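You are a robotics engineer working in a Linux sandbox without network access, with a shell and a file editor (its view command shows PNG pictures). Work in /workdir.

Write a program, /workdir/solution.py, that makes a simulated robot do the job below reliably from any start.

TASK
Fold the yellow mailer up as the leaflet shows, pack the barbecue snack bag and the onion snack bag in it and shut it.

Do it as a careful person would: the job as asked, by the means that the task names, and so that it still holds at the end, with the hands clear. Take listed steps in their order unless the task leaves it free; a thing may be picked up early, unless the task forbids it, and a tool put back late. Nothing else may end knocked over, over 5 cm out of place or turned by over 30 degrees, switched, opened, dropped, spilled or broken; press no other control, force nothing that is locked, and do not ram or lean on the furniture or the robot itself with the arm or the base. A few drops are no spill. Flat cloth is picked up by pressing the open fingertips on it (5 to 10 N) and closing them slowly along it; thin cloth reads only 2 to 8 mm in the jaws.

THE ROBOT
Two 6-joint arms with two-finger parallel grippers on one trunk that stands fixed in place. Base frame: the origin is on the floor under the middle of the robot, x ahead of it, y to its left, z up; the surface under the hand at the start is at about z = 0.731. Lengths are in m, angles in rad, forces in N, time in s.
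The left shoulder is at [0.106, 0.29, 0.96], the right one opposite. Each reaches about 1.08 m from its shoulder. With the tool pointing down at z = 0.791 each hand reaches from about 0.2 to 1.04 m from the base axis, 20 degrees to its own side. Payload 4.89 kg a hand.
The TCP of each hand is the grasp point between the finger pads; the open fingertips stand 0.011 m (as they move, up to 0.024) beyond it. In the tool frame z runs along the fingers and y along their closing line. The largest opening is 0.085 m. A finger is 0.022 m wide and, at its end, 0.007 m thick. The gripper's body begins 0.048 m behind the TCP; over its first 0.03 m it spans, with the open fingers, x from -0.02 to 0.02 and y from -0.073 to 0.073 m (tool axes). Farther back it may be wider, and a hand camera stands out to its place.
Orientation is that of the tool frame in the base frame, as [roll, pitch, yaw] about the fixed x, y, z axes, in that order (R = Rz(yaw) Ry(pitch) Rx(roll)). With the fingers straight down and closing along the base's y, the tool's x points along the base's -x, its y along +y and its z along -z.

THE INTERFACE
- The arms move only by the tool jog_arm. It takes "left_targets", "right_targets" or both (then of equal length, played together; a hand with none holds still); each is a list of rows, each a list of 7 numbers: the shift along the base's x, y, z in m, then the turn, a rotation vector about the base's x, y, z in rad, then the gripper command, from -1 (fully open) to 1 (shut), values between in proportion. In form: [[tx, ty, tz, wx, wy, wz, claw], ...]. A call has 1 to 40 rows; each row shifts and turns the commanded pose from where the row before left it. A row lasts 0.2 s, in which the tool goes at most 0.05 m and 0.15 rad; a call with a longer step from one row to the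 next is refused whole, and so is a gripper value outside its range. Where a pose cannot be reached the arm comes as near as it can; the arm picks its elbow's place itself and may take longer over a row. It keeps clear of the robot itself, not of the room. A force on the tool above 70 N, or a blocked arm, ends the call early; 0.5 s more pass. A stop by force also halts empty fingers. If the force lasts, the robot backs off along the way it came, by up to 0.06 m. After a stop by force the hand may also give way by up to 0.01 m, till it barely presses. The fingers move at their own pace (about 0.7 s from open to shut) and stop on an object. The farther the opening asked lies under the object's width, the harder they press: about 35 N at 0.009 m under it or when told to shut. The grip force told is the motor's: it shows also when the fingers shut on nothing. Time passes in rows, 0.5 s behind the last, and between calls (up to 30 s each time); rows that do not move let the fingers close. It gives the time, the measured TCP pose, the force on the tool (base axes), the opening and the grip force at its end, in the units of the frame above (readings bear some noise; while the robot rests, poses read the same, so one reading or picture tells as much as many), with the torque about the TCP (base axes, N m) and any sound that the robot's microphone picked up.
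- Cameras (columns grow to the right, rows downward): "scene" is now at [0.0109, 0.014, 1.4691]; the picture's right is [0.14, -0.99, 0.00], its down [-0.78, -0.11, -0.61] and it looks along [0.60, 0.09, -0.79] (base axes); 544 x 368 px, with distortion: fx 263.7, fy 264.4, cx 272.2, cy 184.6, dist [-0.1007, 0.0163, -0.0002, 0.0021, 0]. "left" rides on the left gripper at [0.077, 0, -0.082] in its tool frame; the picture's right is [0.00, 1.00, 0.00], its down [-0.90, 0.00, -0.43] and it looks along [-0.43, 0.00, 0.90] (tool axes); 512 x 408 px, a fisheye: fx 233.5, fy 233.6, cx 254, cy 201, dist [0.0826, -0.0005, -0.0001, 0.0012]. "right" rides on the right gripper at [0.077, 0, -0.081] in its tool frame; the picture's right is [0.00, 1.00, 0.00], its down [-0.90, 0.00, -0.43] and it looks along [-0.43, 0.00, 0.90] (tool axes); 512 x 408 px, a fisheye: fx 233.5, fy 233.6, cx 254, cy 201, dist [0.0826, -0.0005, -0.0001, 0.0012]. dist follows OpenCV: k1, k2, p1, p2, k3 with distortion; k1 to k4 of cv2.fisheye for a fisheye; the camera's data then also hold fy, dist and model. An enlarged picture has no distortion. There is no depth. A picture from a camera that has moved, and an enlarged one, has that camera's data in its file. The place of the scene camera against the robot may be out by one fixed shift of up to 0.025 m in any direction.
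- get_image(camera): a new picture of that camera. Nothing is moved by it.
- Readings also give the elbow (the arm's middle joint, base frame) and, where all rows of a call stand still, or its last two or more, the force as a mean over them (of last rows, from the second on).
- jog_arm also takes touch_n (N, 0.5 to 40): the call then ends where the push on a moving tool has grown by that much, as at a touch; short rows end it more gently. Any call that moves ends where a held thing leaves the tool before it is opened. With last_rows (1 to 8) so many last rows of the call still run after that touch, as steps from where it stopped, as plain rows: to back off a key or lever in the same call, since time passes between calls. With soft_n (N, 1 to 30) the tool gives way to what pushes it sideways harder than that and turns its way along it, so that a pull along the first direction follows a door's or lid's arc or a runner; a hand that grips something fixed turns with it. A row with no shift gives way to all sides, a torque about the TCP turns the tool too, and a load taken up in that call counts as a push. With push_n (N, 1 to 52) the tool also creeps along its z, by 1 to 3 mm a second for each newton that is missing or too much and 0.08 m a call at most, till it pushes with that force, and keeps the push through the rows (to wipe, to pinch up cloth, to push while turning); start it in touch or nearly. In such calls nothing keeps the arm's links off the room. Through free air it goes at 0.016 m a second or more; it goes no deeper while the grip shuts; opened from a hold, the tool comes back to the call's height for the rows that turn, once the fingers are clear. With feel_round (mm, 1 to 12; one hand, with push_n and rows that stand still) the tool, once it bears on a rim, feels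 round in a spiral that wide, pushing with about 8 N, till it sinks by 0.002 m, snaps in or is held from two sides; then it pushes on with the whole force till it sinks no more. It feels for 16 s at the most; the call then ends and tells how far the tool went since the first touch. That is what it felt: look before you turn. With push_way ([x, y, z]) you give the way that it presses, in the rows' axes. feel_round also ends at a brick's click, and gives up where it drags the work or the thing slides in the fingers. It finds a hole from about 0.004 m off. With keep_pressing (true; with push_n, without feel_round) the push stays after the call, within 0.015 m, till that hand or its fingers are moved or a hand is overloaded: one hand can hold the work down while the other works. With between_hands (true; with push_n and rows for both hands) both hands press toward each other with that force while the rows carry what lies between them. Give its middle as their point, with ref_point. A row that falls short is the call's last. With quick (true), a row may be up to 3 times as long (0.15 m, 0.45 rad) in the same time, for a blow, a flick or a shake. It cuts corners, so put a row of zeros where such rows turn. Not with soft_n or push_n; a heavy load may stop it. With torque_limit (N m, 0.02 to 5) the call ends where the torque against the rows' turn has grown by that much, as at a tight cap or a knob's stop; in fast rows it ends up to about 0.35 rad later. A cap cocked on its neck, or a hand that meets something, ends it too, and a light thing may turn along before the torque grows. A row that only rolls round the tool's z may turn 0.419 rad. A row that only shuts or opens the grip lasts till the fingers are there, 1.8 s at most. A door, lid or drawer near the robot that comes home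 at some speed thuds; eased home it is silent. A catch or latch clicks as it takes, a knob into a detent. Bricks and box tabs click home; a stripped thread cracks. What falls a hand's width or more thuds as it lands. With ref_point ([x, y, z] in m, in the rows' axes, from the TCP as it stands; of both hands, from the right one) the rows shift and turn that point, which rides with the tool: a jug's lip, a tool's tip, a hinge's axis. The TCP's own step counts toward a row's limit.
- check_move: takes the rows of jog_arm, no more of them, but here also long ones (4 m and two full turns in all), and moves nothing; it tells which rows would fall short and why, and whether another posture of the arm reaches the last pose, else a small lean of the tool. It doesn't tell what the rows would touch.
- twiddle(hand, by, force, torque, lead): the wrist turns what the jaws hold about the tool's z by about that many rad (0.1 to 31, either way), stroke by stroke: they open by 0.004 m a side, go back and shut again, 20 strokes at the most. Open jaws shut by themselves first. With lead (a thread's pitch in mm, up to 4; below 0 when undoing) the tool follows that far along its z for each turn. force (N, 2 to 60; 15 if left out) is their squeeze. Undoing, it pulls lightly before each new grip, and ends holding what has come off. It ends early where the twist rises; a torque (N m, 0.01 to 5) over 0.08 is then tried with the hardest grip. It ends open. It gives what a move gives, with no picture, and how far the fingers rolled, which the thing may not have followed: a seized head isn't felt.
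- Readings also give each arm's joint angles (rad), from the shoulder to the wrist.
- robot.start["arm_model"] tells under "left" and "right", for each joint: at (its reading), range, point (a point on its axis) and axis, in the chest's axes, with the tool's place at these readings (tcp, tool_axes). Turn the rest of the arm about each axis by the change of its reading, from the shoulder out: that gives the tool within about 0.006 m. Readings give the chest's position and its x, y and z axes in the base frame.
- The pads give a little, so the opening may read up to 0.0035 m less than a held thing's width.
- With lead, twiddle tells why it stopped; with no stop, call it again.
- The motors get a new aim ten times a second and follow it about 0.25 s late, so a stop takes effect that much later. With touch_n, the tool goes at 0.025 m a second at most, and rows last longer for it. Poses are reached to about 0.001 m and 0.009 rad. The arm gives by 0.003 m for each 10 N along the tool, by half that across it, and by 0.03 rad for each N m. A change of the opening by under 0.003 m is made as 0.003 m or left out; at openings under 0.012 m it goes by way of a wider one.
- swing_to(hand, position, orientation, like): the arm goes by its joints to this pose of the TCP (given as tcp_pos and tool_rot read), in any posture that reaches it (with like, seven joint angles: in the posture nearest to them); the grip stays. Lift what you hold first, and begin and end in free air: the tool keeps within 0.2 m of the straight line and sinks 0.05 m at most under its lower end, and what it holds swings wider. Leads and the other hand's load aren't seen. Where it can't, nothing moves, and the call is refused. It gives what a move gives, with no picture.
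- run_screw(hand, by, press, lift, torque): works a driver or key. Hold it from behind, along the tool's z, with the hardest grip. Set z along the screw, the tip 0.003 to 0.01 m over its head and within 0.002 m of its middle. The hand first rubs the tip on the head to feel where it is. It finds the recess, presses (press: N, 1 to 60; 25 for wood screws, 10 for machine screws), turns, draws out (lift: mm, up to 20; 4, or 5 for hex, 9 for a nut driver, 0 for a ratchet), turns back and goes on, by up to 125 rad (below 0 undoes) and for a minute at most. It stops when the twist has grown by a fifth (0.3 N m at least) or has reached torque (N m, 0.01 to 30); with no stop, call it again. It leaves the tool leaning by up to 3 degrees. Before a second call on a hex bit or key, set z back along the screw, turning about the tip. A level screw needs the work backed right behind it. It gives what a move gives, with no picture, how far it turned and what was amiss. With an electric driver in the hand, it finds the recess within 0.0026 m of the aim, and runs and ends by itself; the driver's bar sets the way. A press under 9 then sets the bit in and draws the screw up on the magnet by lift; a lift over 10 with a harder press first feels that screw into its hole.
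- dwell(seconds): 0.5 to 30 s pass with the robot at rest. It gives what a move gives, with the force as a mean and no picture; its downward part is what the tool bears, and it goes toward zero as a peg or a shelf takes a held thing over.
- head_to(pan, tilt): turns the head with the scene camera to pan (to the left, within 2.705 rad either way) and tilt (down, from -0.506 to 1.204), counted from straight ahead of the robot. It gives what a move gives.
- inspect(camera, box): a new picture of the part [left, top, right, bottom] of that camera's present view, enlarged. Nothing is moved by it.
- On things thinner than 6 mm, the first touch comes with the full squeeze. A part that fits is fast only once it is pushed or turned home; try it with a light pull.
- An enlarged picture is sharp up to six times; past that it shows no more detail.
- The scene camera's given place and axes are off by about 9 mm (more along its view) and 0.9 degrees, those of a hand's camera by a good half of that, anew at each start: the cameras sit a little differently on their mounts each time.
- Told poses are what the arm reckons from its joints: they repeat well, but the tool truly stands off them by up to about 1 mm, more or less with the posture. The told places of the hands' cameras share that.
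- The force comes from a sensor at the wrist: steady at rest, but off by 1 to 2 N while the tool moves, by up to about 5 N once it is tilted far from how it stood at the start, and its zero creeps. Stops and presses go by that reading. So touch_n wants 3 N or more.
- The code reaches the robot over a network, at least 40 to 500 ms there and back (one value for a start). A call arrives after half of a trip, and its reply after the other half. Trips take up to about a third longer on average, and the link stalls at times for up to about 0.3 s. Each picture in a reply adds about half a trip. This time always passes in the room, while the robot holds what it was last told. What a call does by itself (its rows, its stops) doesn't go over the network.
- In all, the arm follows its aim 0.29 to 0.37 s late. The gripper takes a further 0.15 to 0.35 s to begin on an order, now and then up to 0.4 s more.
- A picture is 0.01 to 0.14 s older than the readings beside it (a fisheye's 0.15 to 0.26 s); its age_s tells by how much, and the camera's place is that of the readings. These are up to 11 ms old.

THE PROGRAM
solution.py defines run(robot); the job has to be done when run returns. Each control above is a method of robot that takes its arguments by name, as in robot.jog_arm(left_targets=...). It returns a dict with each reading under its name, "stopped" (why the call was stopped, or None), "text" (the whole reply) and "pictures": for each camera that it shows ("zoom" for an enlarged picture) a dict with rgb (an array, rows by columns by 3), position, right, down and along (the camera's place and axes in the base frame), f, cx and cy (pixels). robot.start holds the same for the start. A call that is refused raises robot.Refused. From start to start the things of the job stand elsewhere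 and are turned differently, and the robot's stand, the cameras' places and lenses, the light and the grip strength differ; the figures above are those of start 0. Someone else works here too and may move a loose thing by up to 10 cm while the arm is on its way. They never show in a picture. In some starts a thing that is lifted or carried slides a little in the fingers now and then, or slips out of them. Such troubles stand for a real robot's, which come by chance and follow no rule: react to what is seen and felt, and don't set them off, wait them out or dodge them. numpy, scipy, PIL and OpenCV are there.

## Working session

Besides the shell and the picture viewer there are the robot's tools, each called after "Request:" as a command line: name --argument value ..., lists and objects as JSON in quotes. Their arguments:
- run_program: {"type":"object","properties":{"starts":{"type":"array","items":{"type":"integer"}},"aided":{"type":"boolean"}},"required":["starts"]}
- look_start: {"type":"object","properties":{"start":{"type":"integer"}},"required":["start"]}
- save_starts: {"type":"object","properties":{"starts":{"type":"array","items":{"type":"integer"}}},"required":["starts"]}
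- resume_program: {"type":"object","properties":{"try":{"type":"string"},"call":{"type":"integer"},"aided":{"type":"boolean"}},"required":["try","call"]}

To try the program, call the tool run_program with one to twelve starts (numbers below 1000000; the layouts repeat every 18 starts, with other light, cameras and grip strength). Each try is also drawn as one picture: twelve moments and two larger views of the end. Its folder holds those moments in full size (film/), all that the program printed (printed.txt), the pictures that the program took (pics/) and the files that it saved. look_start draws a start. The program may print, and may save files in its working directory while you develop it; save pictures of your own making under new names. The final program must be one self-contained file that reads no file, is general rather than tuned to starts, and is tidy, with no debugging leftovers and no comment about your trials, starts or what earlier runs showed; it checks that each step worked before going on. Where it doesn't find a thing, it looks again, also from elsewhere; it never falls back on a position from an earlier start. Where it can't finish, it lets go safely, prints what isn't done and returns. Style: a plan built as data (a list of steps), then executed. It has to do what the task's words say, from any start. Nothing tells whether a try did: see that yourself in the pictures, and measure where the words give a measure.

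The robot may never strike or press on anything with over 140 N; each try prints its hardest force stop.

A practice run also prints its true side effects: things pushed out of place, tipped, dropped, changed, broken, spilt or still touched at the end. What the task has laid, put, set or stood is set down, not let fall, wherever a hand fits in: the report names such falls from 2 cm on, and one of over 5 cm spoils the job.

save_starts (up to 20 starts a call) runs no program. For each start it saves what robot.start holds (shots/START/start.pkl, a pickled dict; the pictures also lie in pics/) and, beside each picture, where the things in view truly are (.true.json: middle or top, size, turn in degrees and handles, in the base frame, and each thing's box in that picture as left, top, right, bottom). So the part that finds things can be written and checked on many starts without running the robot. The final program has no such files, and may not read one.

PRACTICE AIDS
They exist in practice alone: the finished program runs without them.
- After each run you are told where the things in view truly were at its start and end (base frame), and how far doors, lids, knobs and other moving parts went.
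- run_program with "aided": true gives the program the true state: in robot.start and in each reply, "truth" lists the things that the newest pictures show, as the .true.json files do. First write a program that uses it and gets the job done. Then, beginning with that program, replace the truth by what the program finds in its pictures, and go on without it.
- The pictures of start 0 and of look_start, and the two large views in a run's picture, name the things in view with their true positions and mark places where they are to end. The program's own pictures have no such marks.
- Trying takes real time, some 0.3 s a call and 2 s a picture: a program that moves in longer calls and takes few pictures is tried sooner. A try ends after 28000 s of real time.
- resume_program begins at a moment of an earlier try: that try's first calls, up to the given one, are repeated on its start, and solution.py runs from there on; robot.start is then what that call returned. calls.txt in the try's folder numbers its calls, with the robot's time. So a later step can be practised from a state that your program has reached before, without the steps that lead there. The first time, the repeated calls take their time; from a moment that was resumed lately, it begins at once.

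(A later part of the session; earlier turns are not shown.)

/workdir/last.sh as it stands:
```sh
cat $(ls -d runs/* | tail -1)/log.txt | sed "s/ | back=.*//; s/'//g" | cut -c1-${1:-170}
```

Request:
resume_program --try "072_start36" --call 25 --aided true

```text
start 36: the program ran to its end; ended at 236 s after 93 calls; force stops 2, the hardest at 90 N; side effects: none; picture: runs/074_start36/film.png
truly, at the start (base frame, m): yellow mailer middle [0.519, 0.26, 0.739], turned -25.0 degrees; barbecue snack bag middle [0.618, -0.052, 0.805], turned 11.0 degrees; yellow mailer inside top [0.521, 0.264, 0.74], turned -25.0 degrees; onion snack bag middle [0.605, 0.013, 0.805], turned 11.0 degrees; yellow mailer left back ear middle [0.459, 0.388, 0.739], turned to 0.0 degrees (shut 90.0, open 0.0); yellow mailer left lid wing middle [0.502, 0.471, 0.739], turned to 0.0 degrees (shut 90.0, open 0.0); wooden bag holder middle [0.611, -0.02, 0.762], turned 11.0 degrees; yellow mailer back wall middle [0.558, 0.344, 0.739], turned to -0.0 degrees (shut 90.0, open 0.0); yellow mailer lid middle [0.597, 0.426, 0.739], turned to 0.0 degrees (shut 90.0, open 0.0); yellow mailer left outer wall middle [0.409, 0.312, 0.739], turned to -0.0 degrees (shut 90.0, open 0.0); yellow mailer left wall top middle [0.374, 0.328, 0.739], turned to -0.0 degrees (shut 90.0, open 0.0); yellow mailer left inner wall middle [0.34, 0.344, 0.739], turned to -0.0 degrees (shut 90.0, open 0.0); bag spout middle [0.735, -0.199, 0.771], turned -86.0 degrees; yellow mailer tuck flap middle [0.634, 0.505, 0.739], turned to -0.0 degrees (shut 90.0, open 0.0); yellow mailer right front ear middle [0.58, 0.133, 0.739], turned to -0.0 degrees (shut 90.0, open 0.0); yellow mailer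 left front ear middle [0.383, 0.224, 0.739], turned to -0.0 degrees (shut 90.0, open 0.0)
truly, at the end (base frame, m): yellow mailer middle [0.463, 0.292, 0.739], turned -84.0 degrees; barbecue snack bag middle [0.618, -0.052, 0.805], turned 11.0 degrees; yellow mailer inside top [0.467, 0.292, 0.74], turned -84.0 degrees; onion snack bag middle [0.605, 0.013, 0.805], turned 11.0 degrees; yellow mailer left inner wall middle [0.443, 0.489, 0.74], turned to 0.0 degrees (shut 90.0, open 0.0); yellow mailer left wall top middle [0.447, 0.451, 0.74], turned to 0.0 degrees (shut 90.0, open 0.0); wooden bag holder middle [0.611, -0.02, 0.762], turned 11.0 degrees; yellow mailer left front ear middle [0.39, 0.392, 0.774], turned to -12.6 degrees (shut 90.0, open 0.0); yellow mailer left outer wall middle [0.451, 0.413, 0.74], turned to 0.0 degrees (shut 90.0, open 0.0); yellow mailer right inner wall middle [0.484, 0.095, 0.74], turned to 0.0 degrees (shut 90.0, open 0.0); yellow mailer left back ear middle [0.542, 0.409, 0.74], turned to 0.0 degrees (shut 90.0, open 0.0); bag spout middle [0.735, -0.199, 0.771], turned -86.0 degrees; yellow mailer right wall top middle [0.48, 0.132, 0.74], turned to 0.0 degrees (shut 90.0, open 0.0); yellow mailer right front ear middle [0.412, 0.178, 0.774], turned to -12.6 degrees (shut 90.0, open 0.0); yellow mailer left lid wing middle [0.635, 0.415, 0.74], turned to 0.0 degrees (shut 90.0, open 0.0); yellow mailer front wall middle [0.407, 0.286, 0.775], turned to 88.4 degrees (shut 90.0, open 0.0)
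truly, parts that move: yellow mailer left back ear turns from 90 (shut) to 0 (open) degrees: 0 at the start, 0 to 0 on the way, 0 at the end; yellow mailer left lid wing turns from 90 (shut) to 0 (open) degrees: 0 at the start, 0 to 0 on the way, 0 at the end; yellow mailer back wall turns from 90 (shut) to 0 (open) degrees: -0 at the start, -0 to 0.3 on the way, 0 at the end; yellow mailer lid turns from 90 (shut) to 0 (open) degrees: 0 at the start, 0 to 0 on the way, -0 at the end; yellow mailer left outer wall turns from 90 (shut) to 0 (open) degrees: -0 at the start, -0.1 to -0 on the way, 0 at the end; yellow mailer left wall top turns from 90 (shut) to 0 (open) degrees: -0 at the start, -0 to 0.2 on the way, 0 at the end; yellow mailer left inner wall turns from 90 (shut) to 0 (open) degrees: -0 at the start, -0 to -0 on the way, 0 at the end; yellow mailer tuck flap turns from 90 (shut) to 0 (open) degrees: -0 at the start, -0 to -0 on the way, -0 at the end
raise the front wall: an arm fell short of its way (stopped in row 5 (left hand): the force on the tool passed its limit at 70 N (the readings are from after the stop); the commanded pose is now the measured one)
raise the front wall: an arm fell short of its way (stopped in row 5 (left hand): the force on the tool passed its limit at 90 N (the readings are from after the stop); the commanded pose is now the measured one)
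```

```bash
cd /workdir && ./last.sh 350 | grep "^  t " | sed 's/, / /g'
```

```text
  t 26 50.1 [-0.1 -0.0 0.1]  50.4 [-0.6 0.1 0.4]  
  t 28 8.1 [0.4 -0.2 0.1]  7.8 [-0.9 -0.0 -0.2]  
  t 29 0.2 [0.2 -0.4 1.4] [-0.5 0.2 4.2] 0.7 [-0.8 -0.2 1.9] [-0.9 -0.7 4.0] 
  t 30 0.3 [0.2 -0.4 -0.5] [0.4 -0.2 0.1] 0.7 [-0.8 -0.2 -0.6] [-0.1 0.2 0.5] 
  t 31 1.2 [-3.4 -14.3 0.4] [0.0 -0.5 0.7] 1.6 [17.6 -0.5 0.3] [0.0 -0.3 0.3] ["stopped in row 37 (left hand): the force on the tool changed by as much as was asked; the commanded pose now lies on the rows line as far along as the tool got"]
  t 32 1.0 [0.4 -0.4 -0.4] [0.2 0.2 0.0] 1.9 [0.3 -0.6 0.0] [-0.3 -0.3 -0.1] 
  t 33 0.7 [-31.7 -75.7 -0.7] [-0.1 -0.3 -0.4] 1.4 [112.5 -21.4 -0.5] [-0.3 -0.2 -0.3] [stopped in row 8 (left hand): th]
  t 34 2.0 [-0.1 -0.1 0.0] [-0.1 0.4 -0.2] 2.4 [0.6 -0.8 -0.1] [-0.5 -0.6 -0.2] 
  t 35 2.6 [0.2 -1.1 0.6] [-0.3 -0.7 0.1] 2.7 [-0.3 -0.4 0.2] [0.2 -1.0 0.3] 
  t 36 2.5 [0.6 -1.2 0.5] [0.0 -0.7 0.4] 3.0 [-0.2 -0.5 0.5] [-0.1 -0.4 0.2] 
  t 37 61.9 [-0.7 -1.6 -0.1]  62.7 [-0.2 -0.5 0.2]  
  t 38 247.0 [0.4 -0.3 0.4]  247.1 [0.1 -0.8 0.4]  
  t 42 49.9 [0.4 -0.9 -0.1]  50.6 [0.7 -1.0 0.6]  
  t 44 7.9 [0.5 -0.7 -0.1]  8.4 [0.3 -0.8 0.4]  
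  t 45 0.2 [0.6 -0.5 1.4] [-0.1 -0.5 3.7] 0.9 [0.4 -0.9 2.1] [-1.0 -0.6 4.2] 
  t 46 0.2 [0.6 -0.5 -0.6] [0.1 -0.3 0.4] 1.7 [0.2 -0.9 0.2] [0.3 0.2 0.2] 
  t 47 1.3 [1.3 -0.9 0.5] [0.1 0.7 0.7] 1.3 [0.0 -1.0 -0.2] [0.8 0.5 0.4] 
  t 48 60.5 [0.7 -1.1 -0.3]  61.8 [0.5 -1.5 0.3]  
  t 49 246.1 [0.8 -1.1 -0.5]  246.9 [-0.6 -1.9 0.2]  
```

```bash
cd /workdir && ls && cat z_extra.py && wc -l src/* && cat src/d_arms.py
```

```text
build.py
calib.pkl
cam.py
chk.py
close.py
d1.py
d2.py
d3.py
dev.py
dry.py
dry.sh
dry2.py
ed.py
g5.py
kin.py
l1.py
last.sh
lg.sh
lib0.py
mk.sh
model.py
mont.py
mp.py
old
p1.py
p2.py
paths.py
pics
runs
shots
solution.py
src
start0
sum.sh
sweeps.pkl
t1.py
t10.py
t11.py
t12.py
t2.py
t3.py
t4.py
t5.py
t6.py
t7.py
t8.py
t9.py
tables.pkl
top.py
tr.py
truepose.pkl
v1.py
v2.py
v3.py
z_dev.py
z_extra.py
_c1=Arms.call
def _c2(self,control,**k):
    r=_c1(self,control,**k)
    if control=='jog_arm' and _D['n']<50:
        j=_D['job'];M=inverse(j.table);P=[1000*put(M@self.measured(h),[0,0,tip_length(0)]) for h in HANDS]
        LOG('  t',_D['n'],*[x for h,p in zip(HANDS,P) for x in (p[2].round(1),(1000*difference(self.aim[h],self.measured(h))[0]).round(1).tolist(),r[h+'_force'] if p[2]<5 else '')],[l[:(230 if _D['n']<33 else 32)] for l in r['text'].split('\n') if 'stopped' in l] or '')
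    return r
Arms.call=_c2
  348 src/a_geometry.py
  289 src/b_vision.py
  230 src/c_motions.py
  110 src/d_arms.py
  594 src/e_job.py
   95 src/f_plan.py
 1666 total
# ---------------------------------------------------------------- the robot

class Arms:
    """Turns moves into rows, and keeps the readings."""

    def __init__(self, robot):
        self.robot, self.reading = robot, robot.start
        self.aim = {hand: self.measured(hand) for hand in HANDS}
        self.width = {hand: self.reading[hand + '_width'] for hand in HANDS}
        self.clicks = 0

    def measured(self, hand):
        return pose(self.reading[hand + '_tcp_pos'], Rotation.from_euler('xyz', self.reading[hand + '_tool_rot']).as_matrix())

    def miss(self, hand):
        return np.linalg.norm(difference(self.aim[hand], self.measured(hand))[0])

    def force(self, hand):
        return np.array(self.reading[hand + '_force'])

    def holds(self, hand):
        return self.reading[hand + '_gripper_force'] > 2.5 and self.reading[hand + '_width'] > 0.0008

    def eased(self, hand):
        """Whether a stop has taken the push off a hand that held the work down."""
        return self.miss(hand) > 0.002 and np.linalg.norm(self.force(hand)) < 5

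    def call(self, control, **arguments):
        try:
            reply = getattr(self.robot, control)(**arguments)
        except self.robot.Refused as refusal:
            raise Trouble(f'{control} was refused: {refusal}')
        if 'left_tcp_pos' in reply:
            self.reading = reply
        self.clicks += sum(line.count('click') for line in reply['text'].split('\n') if 'heard' in line)
        return reply

    def view(self, camera, box, table):
        if box is None:
            picture = self.call('get_image', camera=camera)['pictures'][camera]
        else:
            picture = self.call('inspect', camera=camera, box=[int(b) for b in box])['pictures']['zoom']
        balls = [body_balls(hand, self.measured(hand)[None], self.reading[hand + '_width'])[0] for hand in HANDS]
        return View(camera, picture, np.vstack(balls), table)

    def track(self, motion, frame):
        """The pose and the opening of each moving hand, row by row."""
        track = {hand: [] for hand in motion.paths}
        now = dict(self.aim)
        for i in range(max(1, *map(len, motion.paths.values()))):
            goal = {hand: frame @ path[min(i, len(path) - 1)] if len(path) else now[hand] for hand, path in motion.paths.items()}
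            extra = {hand: detour(hand, now[hand], goal[hand]) for hand in goal}
            ways = [np.linalg.norm(difference(now[hand], goal[hand]), axis=1) + [0, np.radians(abs(extra[hand]))] for hand in goal]
            count = max(1, int(np.ceil(np.max(np.divide(ways, [motion.speed, 0.7])) / 0.2)))
            for hand in goal:
                widths = motion.widths.get(hand, [self.width[hand]])
                track[hand] += [(blend(now[hand], goal[hand], part) @ flat(0, 0, extra[hand] * part), widths[min(i, len(widths) - 1)])
                                for part in np.arange(1, count + 1) / count]
            now.update(goal)
        return {hand: rows + rows[-1:] * round(motion.wait / 0.2) for hand, rows in track.items()}

    def follow(self, track, laden=False, **options):
        """Runs a track. Tells whether a touch, or the loss of a load, ended it."""
        while any(track.values()):
            targets = {}
            for hand, rows in track.items():
                targets[hand + '_targets'] = []
                for T, self.width[hand] in rows[:40]:
                    claw = np.clip(1 - self.width[hand] / 0.0425, -1, 1)
                    targets[hand + '_targets'].append([float(v) for v in np.r_[(*difference(self.aim[hand], T), claw)]])
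                    self.aim[hand] = T
            reply = self.call('jog_arm', **targets, **options)
            astray = max(map(self.miss, track)) > 0.012
            done, parted = 40, reply['stopped'] and 'held thing' in reply['text']
            if parted:
                length = max(map(len, track.values()))
                track = {**{hand: [(self.aim[hand], self.width[hand])] * length for hand in HANDS if self.eased(hand)}, **track}
            if reply['stopped'] or astray:
                self.settle(track)
            if parted and (self.holds('right') or not laden):
                # Springy card that leaves a finger ends a call, too; what a hand really holds is checked elsewhere.
                row = re.search(r'in row (\d+)', reply['text'])
                done = max(1, int(row.group(1)) - 1) if row else 1
                track = {hand: rows[:done] + self.way_back(hand, rows[done:] or rows[-1:]) for hand, rows in track.items()}
            elif parted or reply['stopped'] and 'touch_n' in options:
                return True
            elif reply['stopped'] or astray:
                raise Trouble(f"an arm fell short of its way ({reply['stopped'] or 'out of reach'})")
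            track = {hand: rows[done:] for hand, rows in track.items()}
        return False

    def settle(self, hands):
        """Takes the measured poses as the aims, as the robot does after a stop."""
        self.aim.update({hand: self.measured(hand) for hand in hands})

    def press(self, hand, force):
        """Sinks or lifts the hand by millimetres till it bears down with that force."""
        for _ in range(4):
            missing = force - self.force(hand)[2]
            if abs(missing) < 2.5:
                return
            self.follow(self.track(move(hand, raised(self.aim[hand], -min(missing / 2800, 0.0025)), wait=0.4), np.eye(4)))
        if abs(force - self.force(hand)[2]) > 6:
            raise Trouble('the fingers find nothing to press on')

    def way_back(self, hand, rows):
        """Rows from where a stop left the hand onto the rest of its track."""
        return [(blend(self.aim[hand], rows[0][0], part), rows[0][1]) for part in (0.25, 0.5, 0.75)] + rows
```

```bash
cd /workdir && cat src/e_job.py
```

```text
# ---------------------------------------------------------------- the job

PLACE = {'x': 0.02, 'y': 0.02, 'yaw': 6}
# From these distances behind the table's edge on, the arms keep above these heights.
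LEDGES = ((0, 0), (0.37, 0.15), (0.47, 0.3))


def strayed(before, after):
    """How far a thing's outer parts have moved."""
    shift, turn = difference(place_of(before), place_of(after))
    return np.linalg.norm(shift) + 0.12 * np.linalg.norm(turn)


def merit(fits):
    return fits.sum() - 0.5 * len(fits)


def well_seen(fits, share=0.6):
    return len(fits) >= 30 and fits.mean() >= share


class Job:
    """What is known of the table and the things on it, and the moves and looks that rest on that."""

    def __init__(self, robot):
        self.arms = Arms(robot)
        self.wide = self.table = self.mailer = self.holder = None
        self.greys = {camera: [] for camera in ('scene', *HANDS)}
        self.pockets, self.filling = {}, 0.0
        self.put_down = self.lost_at = None

    def view(self, camera, state, points=None):
        """A new picture; of the scene camera, one enlarged to the points."""
        box = None
        if camera == 'scene' and points is not None:
            at, size = self.wide.pixels(points, state), np.array(self.wide.rgb.shape[1::-1])
            box = [*np.clip(at.min(0) - 14, 0, size - 40), *np.clip(at.max(0) + 14, 40, size)]
        view = self.arms.view(camera, box, self.table)
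        if camera == 'scene' and box is None:
            self.wide = view
        if self.table is not None:
            self.greys[camera].extend(view.table_warmth(state))
        if self.greys[camera]:
            view.grey = np.percentile(self.greys[camera], 35)
        return view

    def views(self, state, hands=()):
        points = np.vstack([put(T, outline) for _, T, outline in shown_faces(state, np.zeros(3))])
        if hands:
            self.arms.call('dwell', seconds=0.5)
        return [self.view(camera, state, points) for camera in ('scene', *hands)]

    def locate(self, guesses, spreads, hands=(), others=(), share=0.6):
        """A thing's state from new pictures (None if they don't show it), and those pictures."""
        for span, turns in ((0, ()), (0.2, range(-60, 61, 4))):
            if span:
                wide = self.view('scene', guesses[0])
                guesses = [search(wide, guess, span, guess['yaw'] + np.array(turns), others, self.on_table)[0] for guess in guesses]
            views = self.views(guesses[0], hands)
            nearby = (search(views[0], guess, 0.06, guess['yaw'] + np.arange(-8, 9, 4), others)[0] for guess in guesses)
            found, fits = None, np.zeros(0)
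            for guess in chain(guesses, nearby):
                other, other_fits = fit(views, guess, spreads)
                if found is None or merit(other_fits) > merit(fits) + 0.05 * len(fits):
                    found, fits = other, other_fits
                if well_seen(fits, 0.85):
                    break
            if well_seen(fits, share):
                return found, views
        return None, views

    def look(self, hands=(), guesses=({},)):
        """Finds the mailer anew, with the angles of its standing walls; guesses are angles that it may have now."""
        seen = ('front', 'back') if hands == HANDS else ('back',)
        walls = {wall: 8 if wall in guesses[0] else 3 for wall in seen if wall in {**self.mailer, **guesses[0]}}
        found, views = self.locate([{**self.mailer, **guess} for guess in guesses], {**PLACE, **walls}, hands)
        if found is None:
            raise Trouble('the mailer is not to be seen in the shape it should have')
        self.mailer = found
        return views

    def measure(self, goal):
        """Measures the creases of the goal, and tells whether each lies within its range."""
        views = self.look(HANDS, [{name: part * np.mean(span) for name, span in goal.items()} for part in (1, 0, 0.3, 0.6)])
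        for name in goal:
            self.mailer[name] = crease_angle(views, self.mailer, name)
        return all(low <= self.mailer[name] <= high for name, (low, high) in goal.items())

    def on_table(self, points):
        return abs(put(inverse(self.table), points)[..., 1] - 0.19) < 0.18

    def spot(self, views, thing, places, others):
        """Where a thing, turned any way, shows best round these places."""
        return max((search(view, {**self.mailer, **thing, 'x': x, 'y': y}, 0.19, range(0, 180, 10), others, self.on_table)
                    for view in views for x, y, _ in places), key=itemgetter(1))[0]

    def look_for_holder(self, hands=(), guesses=({},)):
        if self.holder is None:
            thing = {'shape': holder_shape, 'contrast': 0.35, 'filled': (-1, 1)}
            places = put(self.table, [(x, 0.19, 0) for x in (-0.35, 0, 0.35, 0.7)])
            self.holder = self.spot([self.view('scene', self.mailer)], thing, places, [self.mailer])
        spreads = {**PLACE, **{('lean', s): 6 for s in SIDE}}
        found, views = self.locate([{**self.holder, **guess} for guess in guesses], spreads, hands, [self.mailer], 0.45)
        if found is None:
            raise Trouble('the holder with the bags is not to be seen')
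        self.holder = found
        return views

    def room(self, hand, poses):
        """How far the arm keeps from the end of its reach, the robot, the holder, the table and the things at its back."""
        balls = body_balls(hand, poses)
        arm = balls[:, 12:27]
        _, y, z = np.moveaxis(put(inverse(self.table), arm[..., :3]), -1, 0)
        ledges = [np.hypot(np.maximum(depth - y, 0), np.maximum(z - height, 0)) for depth, height in LEDGES]
        size = [PLATE[0] / 2, PLATE[1] / 2, PLATE[2] + BAG[2] if self.holder['filled'] else POCKET[2]]
        beside = np.linalg.norm(np.maximum(abs(put(inverse(place_of(self.holder)), balls[..., :3])) - size, 0), axis=-1)
        return min(joint_room(hand, poses).min(), trunk_room(balls), (beside - balls[..., 3]).min(), (ledges - arm[..., 3]).min())

    def way_room(self, hand, way):
        """The room along a way and over its ends, less a little for turning the wrist to get there and back."""
        rolls = arm_posture(hand, np.array([self.arms.aim[hand], way[0], way[-1]]))[0][:, 5]
        return min(0.05, self.room(hand, np.array([*way, *raised(way[[0, -1]], 0.15)]))) - 0.002 * abs(rolls - rolls[0]).sum()

    def card_room(self, places):
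        """How far the mailer keeps from the holder at these places."""
        rings = [put(T, np.linspace(outline, np.roll(outline, -1, 0), 5)).reshape(-1, 3)
                 for _, T, outline in shown_faces({**self.mailer, 'x': 0, 'y': 0, 'z': 0, 'yaw': 0}, np.zeros(3))]
        points = np.vstack([put(inverse(place_of(self.holder)) @ M, np.vstack(rings)) for M in places])
        return (abs(points[:, :2]) - np.array(PLATE[:2]) / 2).max(1).min()

    def go(self, motion, frame=np.eye(4), **options):
        """Makes one move and checks what it should lead to. Tells whether a touch ended it."""
        arms = self.arms
        track = arms.track(motion, frame)
        for hand, rows in track.items():
            if joint_room(hand, rows[-1][0][None])[0] < -0.012:
                raise Trouble(f'the {hand} hand cannot reach there')
        before = {hand: arms.force(hand) for hand in HANDS}
        touched = arms.follow(track, **options)
        if any(np.linalg.norm(arms.force(h)) > max(32, np.linalg.norm(before[h]) + 3) for h in HANDS):
            raise Trouble('something is in the way')
        for hand in track:
            if motion.press:
                arms.press(hand, motion.press + before[hand][2])
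            if motion.holds and not arms.holds(hand):
                raise Trouble(f'the {hand} hand has nothing in its grip')
        return touched

    def act(self, motion):
        """Brings the hands near, makes sure that the mailer is still there, and goes through with the motion."""
        for _ in range(4):
            before, first = self.mailer, motion(self.mailer)[0]
            self.go(first, place_of(before))
            self.look()
            if strayed(before, self.mailer) < 0.012:
                break
            self.park(list(first.paths))
        else:
            raise Trouble('the mailer does not stay put')
        first, *rest = motion(self.mailer)
        if strayed(before, self.mailer) > 0.002:
            rest.insert(0, first._replace(paths={hand: path[-1:] for hand, path in first.paths.items()}))
        for step in rest:
            self.go(step, place_of(self.mailer))

    def hover(self, hand, T):
        """Takes the open hand to a pose for a picture, or as near as it reaches."""
        self.go(move(hand, within_reach(hand, T), 0.085, wait=0.4))

    def park(self, hands=HANDS):
        """Takes the hands up and aside."""
        robot, middle = put(inverse(self.table), [np.zeros(3), place_of(self.mailer)[:3, 3]])[:, 0]
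        paths = {}
        for s, hand in SIDE.items():
            if hand in hands:
                x = max(middle + 0.3, robot + 0.15) if s > 0 else min(middle - 0.3, robot - 0.45)
                rest, now = self.table @ pose([x, 0.08, 0.27], tool(s * 10)), self.arms.aim[hand]
                paths[hand] = [within_reach(hand, T) for T in (raised(now, max(0, rest[2, 3] - now[2, 3])), rest)]
        self.go(Move(paths, wait=0.4))
        self.arms.settle([hand for hand in hands if self.arms.miss(hand) > 0.003])

    def let_go(self):
        """Frees both hands from the card that they hold or press, and draws them back along their fingers."""
        if self.table is None:
            return
        arms = self.arms
        for hand in sorted(HANDS, key=arms.holds):
            if put(inverse(self.table), arms.aim[hand][:3, 3])[2] < 0.25:
                if arms.holds(hand) and not (hand == 'right' and self.put_down):
                    self.go(move(hand, width=arms.reading[hand + '_width'] + 0.03, wait=0.4))
                self.go(move(hand, backed(arms.aim[hand], 0.11), speed=0.08))
        self.park()


# ---------------------------------------------------------------- surveying

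SURVEY_POSES = ((0.17, -0.08, -10), (0.04, -0.08, -140), (0.17, 0.05, -60))


def spot_blank(job):
    """Finds the flat blank and the table roughly, turning the head and clearing the view if need be."""
    arms = job.arms
    guess = {'shape': mailer_shape, 'contrast': 0.7, 'x': 0.65, 'y': 0.05, 'z': 0.731, 'yaw': 0}
    for pan in (None, 0.0, 0.5, -0.5):
        if pan is not None:
            job.go(Move({hand: [pose([0.45, -s * 0.6, 1.08], tool(0, 0, 180))] for s, hand in SIDE.items()}))
            arms.call('head_to', pan=pan, tilt=0.85)
        view = job.view('scene', guess)
        found, score = search(view, guess, 0.55, range(-180, 180, 5))
        if score > 0.55:
            job.mailer = fit([view], found, PLACE)[0]
            job.table = find_table(view, job.mailer)
            return
    raise Trouble('the flat mailer is not to be seen')


def feel_height(job):
    """The table's height, from a touch on the middle of the blank."""
    T = finger(put(place_of(job.mailer), [0, 0.02, CARD]), tool(0, 0, 180))
    job.go(move('left', [raised(T, 0.12), raised(T, 0.035)], 0, speed=0.15))
    if not job.go(move('left', raised(T, -0.025), speed=0.015), touch_n=4):
        raise Trouble('the table is not where it seemed')
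    job.go(move('left', raised(job.arms.aim['left'], -0.002), speed=0.01))
    height = put(job.arms.measured('left'), [0, 0, tip_length(0)])[2] - CARD
    job.go(move('left', raised(T, 0.05)))
    return height


def survey(job, step):
    """Finds the blank, the table and the holder, and learns from the blank how the cameras sit."""
    job.table = job.holder = None
    spot_blank(job)
    rough, views = job.mailer, []
    job.park()
    for s, hand in ((1, 'right'), (-1, 'left')):
        for x, y, bearing in SURVEY_POSES:
            job.hover(hand, place_of({**rough, 'yaw': -90}) @ handed(pose([x, y, 0.24], tool(0, 0, bearing)), s))
            views.append(job.view(hand, rough))
        if hand == 'right':
            job.park([hand])
    state = search(views[-2], rough, 0.16, rough['yaw'] + np.arange(-30, 31, 3))[0]
    job.mailer = fit(views[-2:-1], state, {**PLACE, 'z': 0.01})[0]
    state = {**job.mailer, 'z': feel_height(job)}
    job.park()
    shift = (place_of(state) - place_of(rough))[:3, 3]
    state.update(zip(mount_keys('scene'), shift @ job.wide.told[:3, :3]))
    views += job.views(state)
    mounts = {key: spread for camera, off in (('scene', 0.02), ('left', 0.006), ('right', 0.006))
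              for key, spread in zip(mount_keys(camera), [off] * 3 + [1] * 3)}
    job.mailer = fit(views, state, {**PLACE, **mounts}, (0.025, 0.02, 0.014, 0.009, 0.006, 0.004, 0.003, 0.003))[0]
    if not all(well_seen(fit([view], job.mailer, PLACE, [0.003])[1], 0.7) for view in views):
        raise Trouble('the pictures of the mailer do not agree')
    near = pose(shift) @ job.table
    view = job.view('scene', job.mailer, plane_grid(near, -0.42, 0.43, -0.06, 0.07, 0.06).reshape(-1, 3))
    job.table = find_table(view, job.mailer, near)
    job.look_for_holder()


# ---------------------------------------------------------------- moving the mailer

def glide(A, B):
    """Mailer poses from A to B."""
    return [blend(A, B, part) for part in np.linspace(0, 1, int(abs(yaw_of(inverse(A) @ B)) / 4) + 3)]


def pushing_tip(job, hand, s, way):
    """A rating, and the hand's pose in a corner of side panel s: if it has room there, the one behind the panel."""
    travel = sum(put(inverse(A) @ B, [s * 0.145, 0, 0])[1] for A, B in zip(way, way[1:]))
    options = []
    for ahead, bearing in product((False, True), (-90, 0, 90, 180)):
        corner, R = np.array([s * 0.137, np.copysign(0.0585, travel if ahead else -travel)]), tool(0, 0, bearing)
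        T = finger([*(corner + np.sign(corner) * half_finger(np.eye(3)[:2], R, 0)), 0], R)
        room = job.way_room(hand, way @ T)
        options.append((min(room, 0.015) + 0.02 * room - 0.007 * ahead, T))
    return max(options, key=itemgetter(0))


def slides(job, goal):
    """Rated ways for the blank to the goal or to a stop before it, each with the poses of the hands."""
    now = place_of(job.mailer)
    x, yaw = put(inverse(goal), now[:3, 3])[0], yaw_of(inverse(goal) @ now)
    stops = [goal @ flat(x + aside, min(0.065, abs(yaw * part) / 900), yaw * part)
             for aside, part in product((-0.14, -0.08, -0.03, 0.05), (0.85, 0.6, 0.3, 0))]
    for stop in [goal, *stops]:
        way = np.array(glide(now, stop))
        crowding = max(0, min(0.012, job.card_room([now, goal])) - job.card_room(way))
        left_to_do = (stop is not goal) + abs(yaw_of(inverse(goal) @ stop)) / 20
        for sides in ((-1, 1), (1, -1)):
            ratings, (left, right) = zip(*(pushing_tip(job, hand, s, way) for hand, s in zip(HANDS, sides)))
            crossing = max(0, 0.08 - ((way @ (right - left))[:, :3, 3] @ job.table[:3, 0]).min())
            yield sum(ratings) - crossing - 3 * crowding - 0.008 * left_to_do, way, {'left': left, 'right': right}


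def slide_blank(job, goal):
    """Pushes the flat blank toward the goal with a fingertip behind each side panel."""
    _, way, tips = max(slides(job, goal), key=itemgetter(0))

    def both(places, z, **how):
        return together(*(move(hand, places @ raised(tips[hand], z), 0, **how) for hand in HANDS))

    here, free = np.eye(4), {hand: job.arms.force(hand)[2] for hand in HANDS}
    job.act(lambda angles: [both([raised(here, 0.11), here], 0.05), both(here, 0.008, speed=0.08),
                            both(here, -0.0012, speed=0.02, wait=0.4)])
    for hand in HANDS:
        felt = job.arms.force(hand)[2] > free[hand] + 1
        tips[hand][2, 3] = job.arms.measured(hand)[2, 3] - job.mailer['z'] if felt else tips[hand][2, 3]
    # The tips stay just over the table, and go a little higher if they catch on its edge.
    way[0] = place_of(job.mailer)
    for height in (0.0006, 0.0012, 0.0018):
        job.go(both(way[0], height, speed=0.05))
        if not job.go(both(way, height, speed=0.018), touch_n=7):
            break
        off = sum(np.linalg.norm((way @ tips[hand] - job.arms.aim[hand])[:, :3, 3], axis=1) for hand in HANDS)
        way = way[max(0, off.argmin() - 1):]
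    job.go(Move({hand: [raised(job.arms.aim[hand], 0.06)] for hand in HANDS}))
    return way[-1]


def drag_by_wall(job, goal):
    """Moves the mailer to the goal by its front wall, first away from the holder if it needs room to turn."""
    def grip(camera):
        return front_grip(job.mailer['front'], -0.03, 0, camera)

    def way(camera):
        now = place_of(job.mailer)
        least = min(0.012, job.card_room([now, goal]) - 0.001)
        for aside in np.arange(0, 0.2, 0.02):
            via = pose(-aside * job.table[:3, 0]) @ now
            places = glide(now, via) * int(aside > 0) + glide(via, goal)
            if job.card_room(places) > least:
                break
        return np.array(places) @ grip(camera)

    camera = max((0, 180), key=lambda c: job.way_room('left', way(c)))
    job.act(lambda angles: grasp('left', grip(camera), 0.045, 0.07, [pose([0, -0.03, 0.23]) @ grip(camera)]))
    job.go(move('left', way(camera), speed=0.09))
    for step in release('left', goal @ grip(camera), 0.08):
        job.go(step)
    return goal


def shift_mailer(job, goal):
    reached = (drag_by_wall if job.mailer.get('front', 0) > 60 else slide_blank)(job, goal)
    job.mailer = {**job.mailer, 'x': reached[0, 3], 'y': reached[1, 3], 'yaw': yaw_of(reached)}
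    job.park()
    job.look()


def bring(job, site, motions):
    """Brings the mailer to a place of the site that leaves the arms room for these motions."""
    angles = {'front': 87, 'back': 86, 'flap': 68}
    moves = [step for motion in motions for step in motion(angles)]
    poses = {hand: np.vstack([step.paths[hand] for step in moves if hand in step.paths]) for hand in HANDS}
    last, pairs = {}, []
    for hand, T in ((hand, T) for step in moves for hand, path in step.paths.items() for T in path):
        last[hand] = T
        pairs += [[last[h] for h in HANDS]] if len(last) == 2 else []
    pairs = np.array([pair for i, pair in enumerate(pairs) if i % 5 == 0 or np.abs(np.subtract(pair, pairs[i - 1])[:, :3, 3]).max() > 0.04])
    poses['left'] = np.vstack([poses['left'], [backed(front_grip(90, -0.03, 0, 0), way) for way in (0, 0.15)]])

    def room(M):
        least = min(0.05, 2 * job.card_room([M]), *(job.room(hand, M @ poses[hand]) for hand in HANDS))
        return min(least, gaps(*(body_balls(hand, M @ pairs[:, i])[:, :31] for i, hand in enumerate(HANDS))).min() - 0.005)

    for _ in range(7):
        now = inverse(job.table) @ place_of(job.mailer)
        depths = site.depths(yaw_of(now))
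        on_site = min(site.yaws) - 4 < yaw_of(now) < max(site.yaws) + 4 and min(depths) - 0.006 < now[1, 3] < max(depths) + 0.006
        if on_site and room(job.table @ now) > 0.02:
            return
        holder = put(inverse(job.table), place_of(job.holder)[:3, 3])[0]
        places = [flat(holder - gap, y, yaw) for gap in np.arange(site.gap, 0.55, 0.03) for yaw in site.yaws for y in site.depths(yaw)]
        goal = job.table @ max(places, key=lambda M: room(job.table @ M) - 0.01 * np.linalg.norm(M - now))
        if on_site and room(job.table @ now) > room(goal) - 0.006:
            return
        shift_mailer(job, goal)
    raise Trouble('the mailer does not come to its place')


# ---------------------------------------------------------------- packing

def over_box(x, z, width=0.018, y=-0.007):
    return finger([x, y, z], tool(0, -3), width)


def packing_reach(angles):
    return [move('right', [over_box(-0.03, 0.05), over_box(0.056, 0.05), over_box(0, 0.16), over_box(0.15, 0.185)]),
            move('left', finger([-0.3, 0, 0.25], tool()))]


def name_pockets(job, view):
    """The barbecue bag is the redder of the two."""
    def redness(s):
        inside = plane_grid(pocket_pose(job.holder, s) @ pose([0, 0, 0], turned([1, 0, 0], 90)), -0.024, 0.025, 0.06, 0.095, 0.002)
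        red, green, blue = np.moveaxis(np.log(view.colours(inside, job.holder) + 6), -1, 0)
        return np.mean(3 * red - 2 * green - blue)

    s = max((-1, 1), key=redness)
    job.pockets = dict(zip(FLAVOURS, (s, -s)))


def grip_gently(job, width, steps):
    """Closes the right hand step by step from that width. Tells whether it has come to squeeze a little."""
    for step in range(steps):
        job.go(move('right', width=max(0.004, width - 0.003 * step), wait=0.4))
        if job.arms.reading['right_gripper_force'] > 6:
            return True
    return job.arms.holds('right')


def carry(job, *path, speed=0.2, **options):
    """Takes the bag in the right hand along the path, taking up any slack on the way."""
    arms = job.arms
    for T in path:
        for _ in range(3):
            job.go(move('right', T, speed=speed), laden=True, **options)
            if arms.reading['right_gripper_force'] > 4:
                break
            if not grip_gently(job, arms.width['right'] - 0.003, 3):
                job.put_down, job.lost_at = None, arms.aim['right'][:3, 3]
                raise Trouble('the bag has slipped out')


def in_pocket(job, view, s):
    """Whether a bag stands up from pocket s."""
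    return misfits(view, {**job.holder, 'filled': (*job.holder['filled'], s)}) < misfits(view, job.holder)


def take_from_holder(job, flavour):
    """Takes the bag by its top. Tells whether it was in its pocket."""
    def above(bearing):
        return place_of(job.holder) @ finger([0, 0, 0.18], tool(0, 0, bearing))

    for _ in range(4):
        before = job.holder
        bearing = max((0, 180), key=lambda b: -above(b)[:3, 0] @ place_of(job.mailer)[:3, 1])
        job.go(move('right', above(bearing), 0.052))
        scene, close = job.look_for_holder(['right'])
        if strayed(before, job.holder) < 0.02:
            break
    if not job.pockets:
        name_pockets(job, close)
    s = job.pockets[flavour]
    if s not in job.holder['filled']:
        if not in_pocket(job, scene, s):
            return False
        job.look_for_holder(['right'], [{'filled': (*job.holder['filled'], s)}])
    R, bag = above(bearing)[:3, :3], pocket_pose(job.holder, s)
    top, grip = finger(put(bag, [0, 0, 0.1]), R, 0.018), finger(put(bag, [0, 0, 0.081]), R, 0.018)
    job.go(move('right', raised(top, 0.03)))
    if job.go(move('right', [top, grip], speed=0.025), touch_n=5) or not grip_gently(job, 0.021, 4):
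        raise Trouble('the fingers have not got the bag')
    job.holder = {**job.holder, 'filled': tuple(k for k in job.holder['filled'] if k != s)}
    job.put_down = lay_over
    carry(job, raised(grip, 0.105), speed=0.1)
    return True


def make_room(job):
    """Takes the box away from where the lost bag is thought to be. Tells whether that was needed."""
    M, along = place_of(job.mailer), job.table[:3, 0]
    apart = (job.lost_at - M[:3, 3]) @ along
    if abs(apart) < 0.21:
        shift_mailer(job, pose(along * np.copysign(min(0.1, 0.25 - abs(apart)), -apart)) @ M)
    return abs(apart) < 0.21


def find_fallen_bag(job):
    """The bag's pose, from looks round where it was lost and then from right above it."""
    thing, others = {'shape': lying_bag_shape, 'contrast': 0.25}, [job.mailer, job.holder]
    below = flat(*job.lost_at[:2], yaw_of(job.table), job.mailer['z'])
    views = [job.view('scene', job.mailer, plane_grid(below, -0.2, 0.21, -0.2, 0.21, 0.2).reshape(-1, 3))]
    job.hover('right', below @ pose([0, 0, 0.26], tool()))
    bag = job.spot([*views, job.view('right', job.mailer)], thing, [job.lost_at], others)
    job.hover('right', pose(put(place_of(bag), [0, 0, 0.26]), below[:3, :3] @ tool()))
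    bag = job.locate([bag], {**PLACE, 'z': 0.01}, ['right'], others, 0.35)[0]
    if bag is None:
        tip_inward(job)
        raise Trouble('the fallen bag is not to be seen')
    job.lost_at = place_of(bag)[:3, 3]
    return place_of(bag)


def take_from_table(job):
    """Takes a fallen bag by its long edges; where the holder is in the way, rakes it clear instead."""
    make_room(job)
    bag = find_fallen_bag(job)
    if make_room(job):
        bag = find_fallen_bag(job)
    grip = min((bag @ finger([0, 0, 0.003], tool(0, 0, bearing), 0.048) for bearing in (-90, 90)),
               key=lambda T: T[:3, 0] @ place_of(job.mailer)[:3, 1])
    job.go(move('right', [raised(grip, 0.24), raised(grip, 0.12)], 0.08))
    if job.go(move('right', grip, speed=0.025), touch_n=4):
        grip = raised(job.arms.aim['right'], 0.003)
        raked = pose(0.06 * unit((bag - place_of(job.holder))[:3, 3] * [1, 1, 0])) @ grip
        job.go(move('right', [grip, raked, raised(raked, 0.12)], speed=0.05))
        raise Trouble('the fingers had no room beside the bag')
    if not grip_gently(job, 0.057, 6):
        raise Trouble('the fingers have not got the bag')
    job.put_down = set_down
    carry(job, raised(grip, 0.16), speed=0.1)


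def carry_to_box(job):
    """Carries the bag round the standing lid to beside the box, and gives the box's pose."""
    for _ in range(4):
        before = job.mailer
        x, y, _ = put(inverse(place_of(before)), job.arms.aim['right'][:3, 3])
        way = [(max(x, 0.24), y), (0.24, -0.03)] * int(y > 0) + [(0.15, -0.025)]
        carry(job, *(place_of(before) @ over_box(x, 0.185, y=y) for x, y in way))
        job.look(['right'])
        if strayed(before, job.mailer) < 0.012:
            return place_of(job.mailer)
    raise Trouble('the mailer does not stay put')


def lean_over(job, x, z, width, low):
    """Lays a bag that stands at x over to the left, between the opening fingers."""
    M, rows = place_of(job.mailer), np.linspace((x, z, width), (x - 0.036, 0.052, 0.07), 12)
    job.go(move('right', [over_box(*row) for row in rows], rows[:, 2]), M)
    job.go(move('right', [over_box(x - 0.044, low, 0.07), over_box(x - 0.064, low, 0.07)], speed=0.03), M)
    job.go(move('right', over_box(x - 0.06, 0.12, 0.07, -0.015), speed=0.1), M)


def tip_inward(job):
    """Lays a bag flat that may have come to stand at the right end of the box."""
    way = [over_box(0.15, 0.25, 0.07, -0.03), over_box(0.062, 0.15, 0.07), over_box(0.062, 0.079, 0.07), over_box(0.03, 0.079, 0.07)]
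    job.go(move('right', way, 0.07, speed=0.08), place_of(job.mailer))
    lean_over(job, 0.034, 0.075, 0.07, 0.046)


def lay_over(job, packed):
    """Stands a bag that is held by its top in the box, and lays it over."""
    M, x = carry_to_box(job), 0.034 + 0.022 * packed
    carry(job, M @ over_box(x, 0.16), speed=0.1)
    carry(job, M @ over_box(x, 0.055), speed=0.025, touch_n=3)
    height = put(inverse(M) @ job.arms.aim['right'], [0, 0, tip_length(0.018)])[2]
    if height > 0.115:
        raise Trouble('the bag has met the rim')
    job.put_down, job.lost_at = None, job.arms.aim['right'][:3, 3]
    lean_over(job, x, height, 0.024, 0.036 + 0.008 * packed)


def set_down(job, packed):
    """Lowers a bag that is held by its edges into the box, crosswise."""
    M, x = carry_to_box(job), 0.016 * packed - 0.008
    carry(job, M @ over_box(0.11, 0.115, 0.048), M @ over_box(x, 0.105, 0.048, 0), speed=0.1)
    carry(job, M @ over_box(x, 0.005, 0.048, 0.001), speed=0.025, touch_n=3)
    if put(inverse(M) @ job.arms.aim['right'], [0, 0, tip_length(0.048)])[2] > 0.045:
        raise Trouble('the bag has met the rim')
    job.put_down, job.lost_at = None, job.arms.aim['right'][:3, 3]
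    job.go(move('right', width=0.07, wait=0.4))
    job.go(move('right', over_box(0, 0.12, 0.07, -0.01), speed=0.06), M)


def put_aside(job):
    """Sets the bag in the hand down on the table, between the box and the holder."""
    T = finger(blend(place_of(job.mailer), place_of(job.holder), 0.6)[:3, 3], job.table[:3, :3] @ tool(0, -10))
    job.go(move('right', raised(T, 0.22)))
    job.go(move('right', T, speed=0.025), touch_n=3)
    job.go(move('right', width=0.075, wait=0.6))
    job.park()


def box_is_fuller(job):
    """Looks into the box, and tells whether pale film covers more of its floor than before."""
    job.go(move('right', over_box(0, 0.15, 0.07, -0.03), 0.07), place_of(job.mailer))
    view = job.look(['right'])[-1]
    floor = plane_grid(raised(place_of(job.mailer), 0.02), -0.075, 0.075, -0.05, 0.05, 0.002)
    warm = warmth(view.colours(floor, job.mailer)) - view.grey
    filling = np.mean(warm < 0.6 * np.percentile(warm, 85))
    if filling < max(0.2, job.filling + 0.07):
        return False
    job.filling = filling
    return True


def pack(job, step):
    """Packs the bag from wherever it is: in its pocket, in the hand or, after a slip, on the table."""
    if not job.put_down:
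        if job.lost_at is not None and box_is_fuller(job):
            job.lost_at = None
            return tip_inward(job)
        job.park(['right'])
        if not take_from_holder(job, step.goal):
            take_from_table(job)
            job.park(['right'])
            bring(job, step.site, step.motions)
    job.put_down(job, FLAVOURS.index(step.goal))
    if not box_is_fuller(job):
        raise Trouble('the bag is not to be seen in the box')
    job.lost_at = None
```

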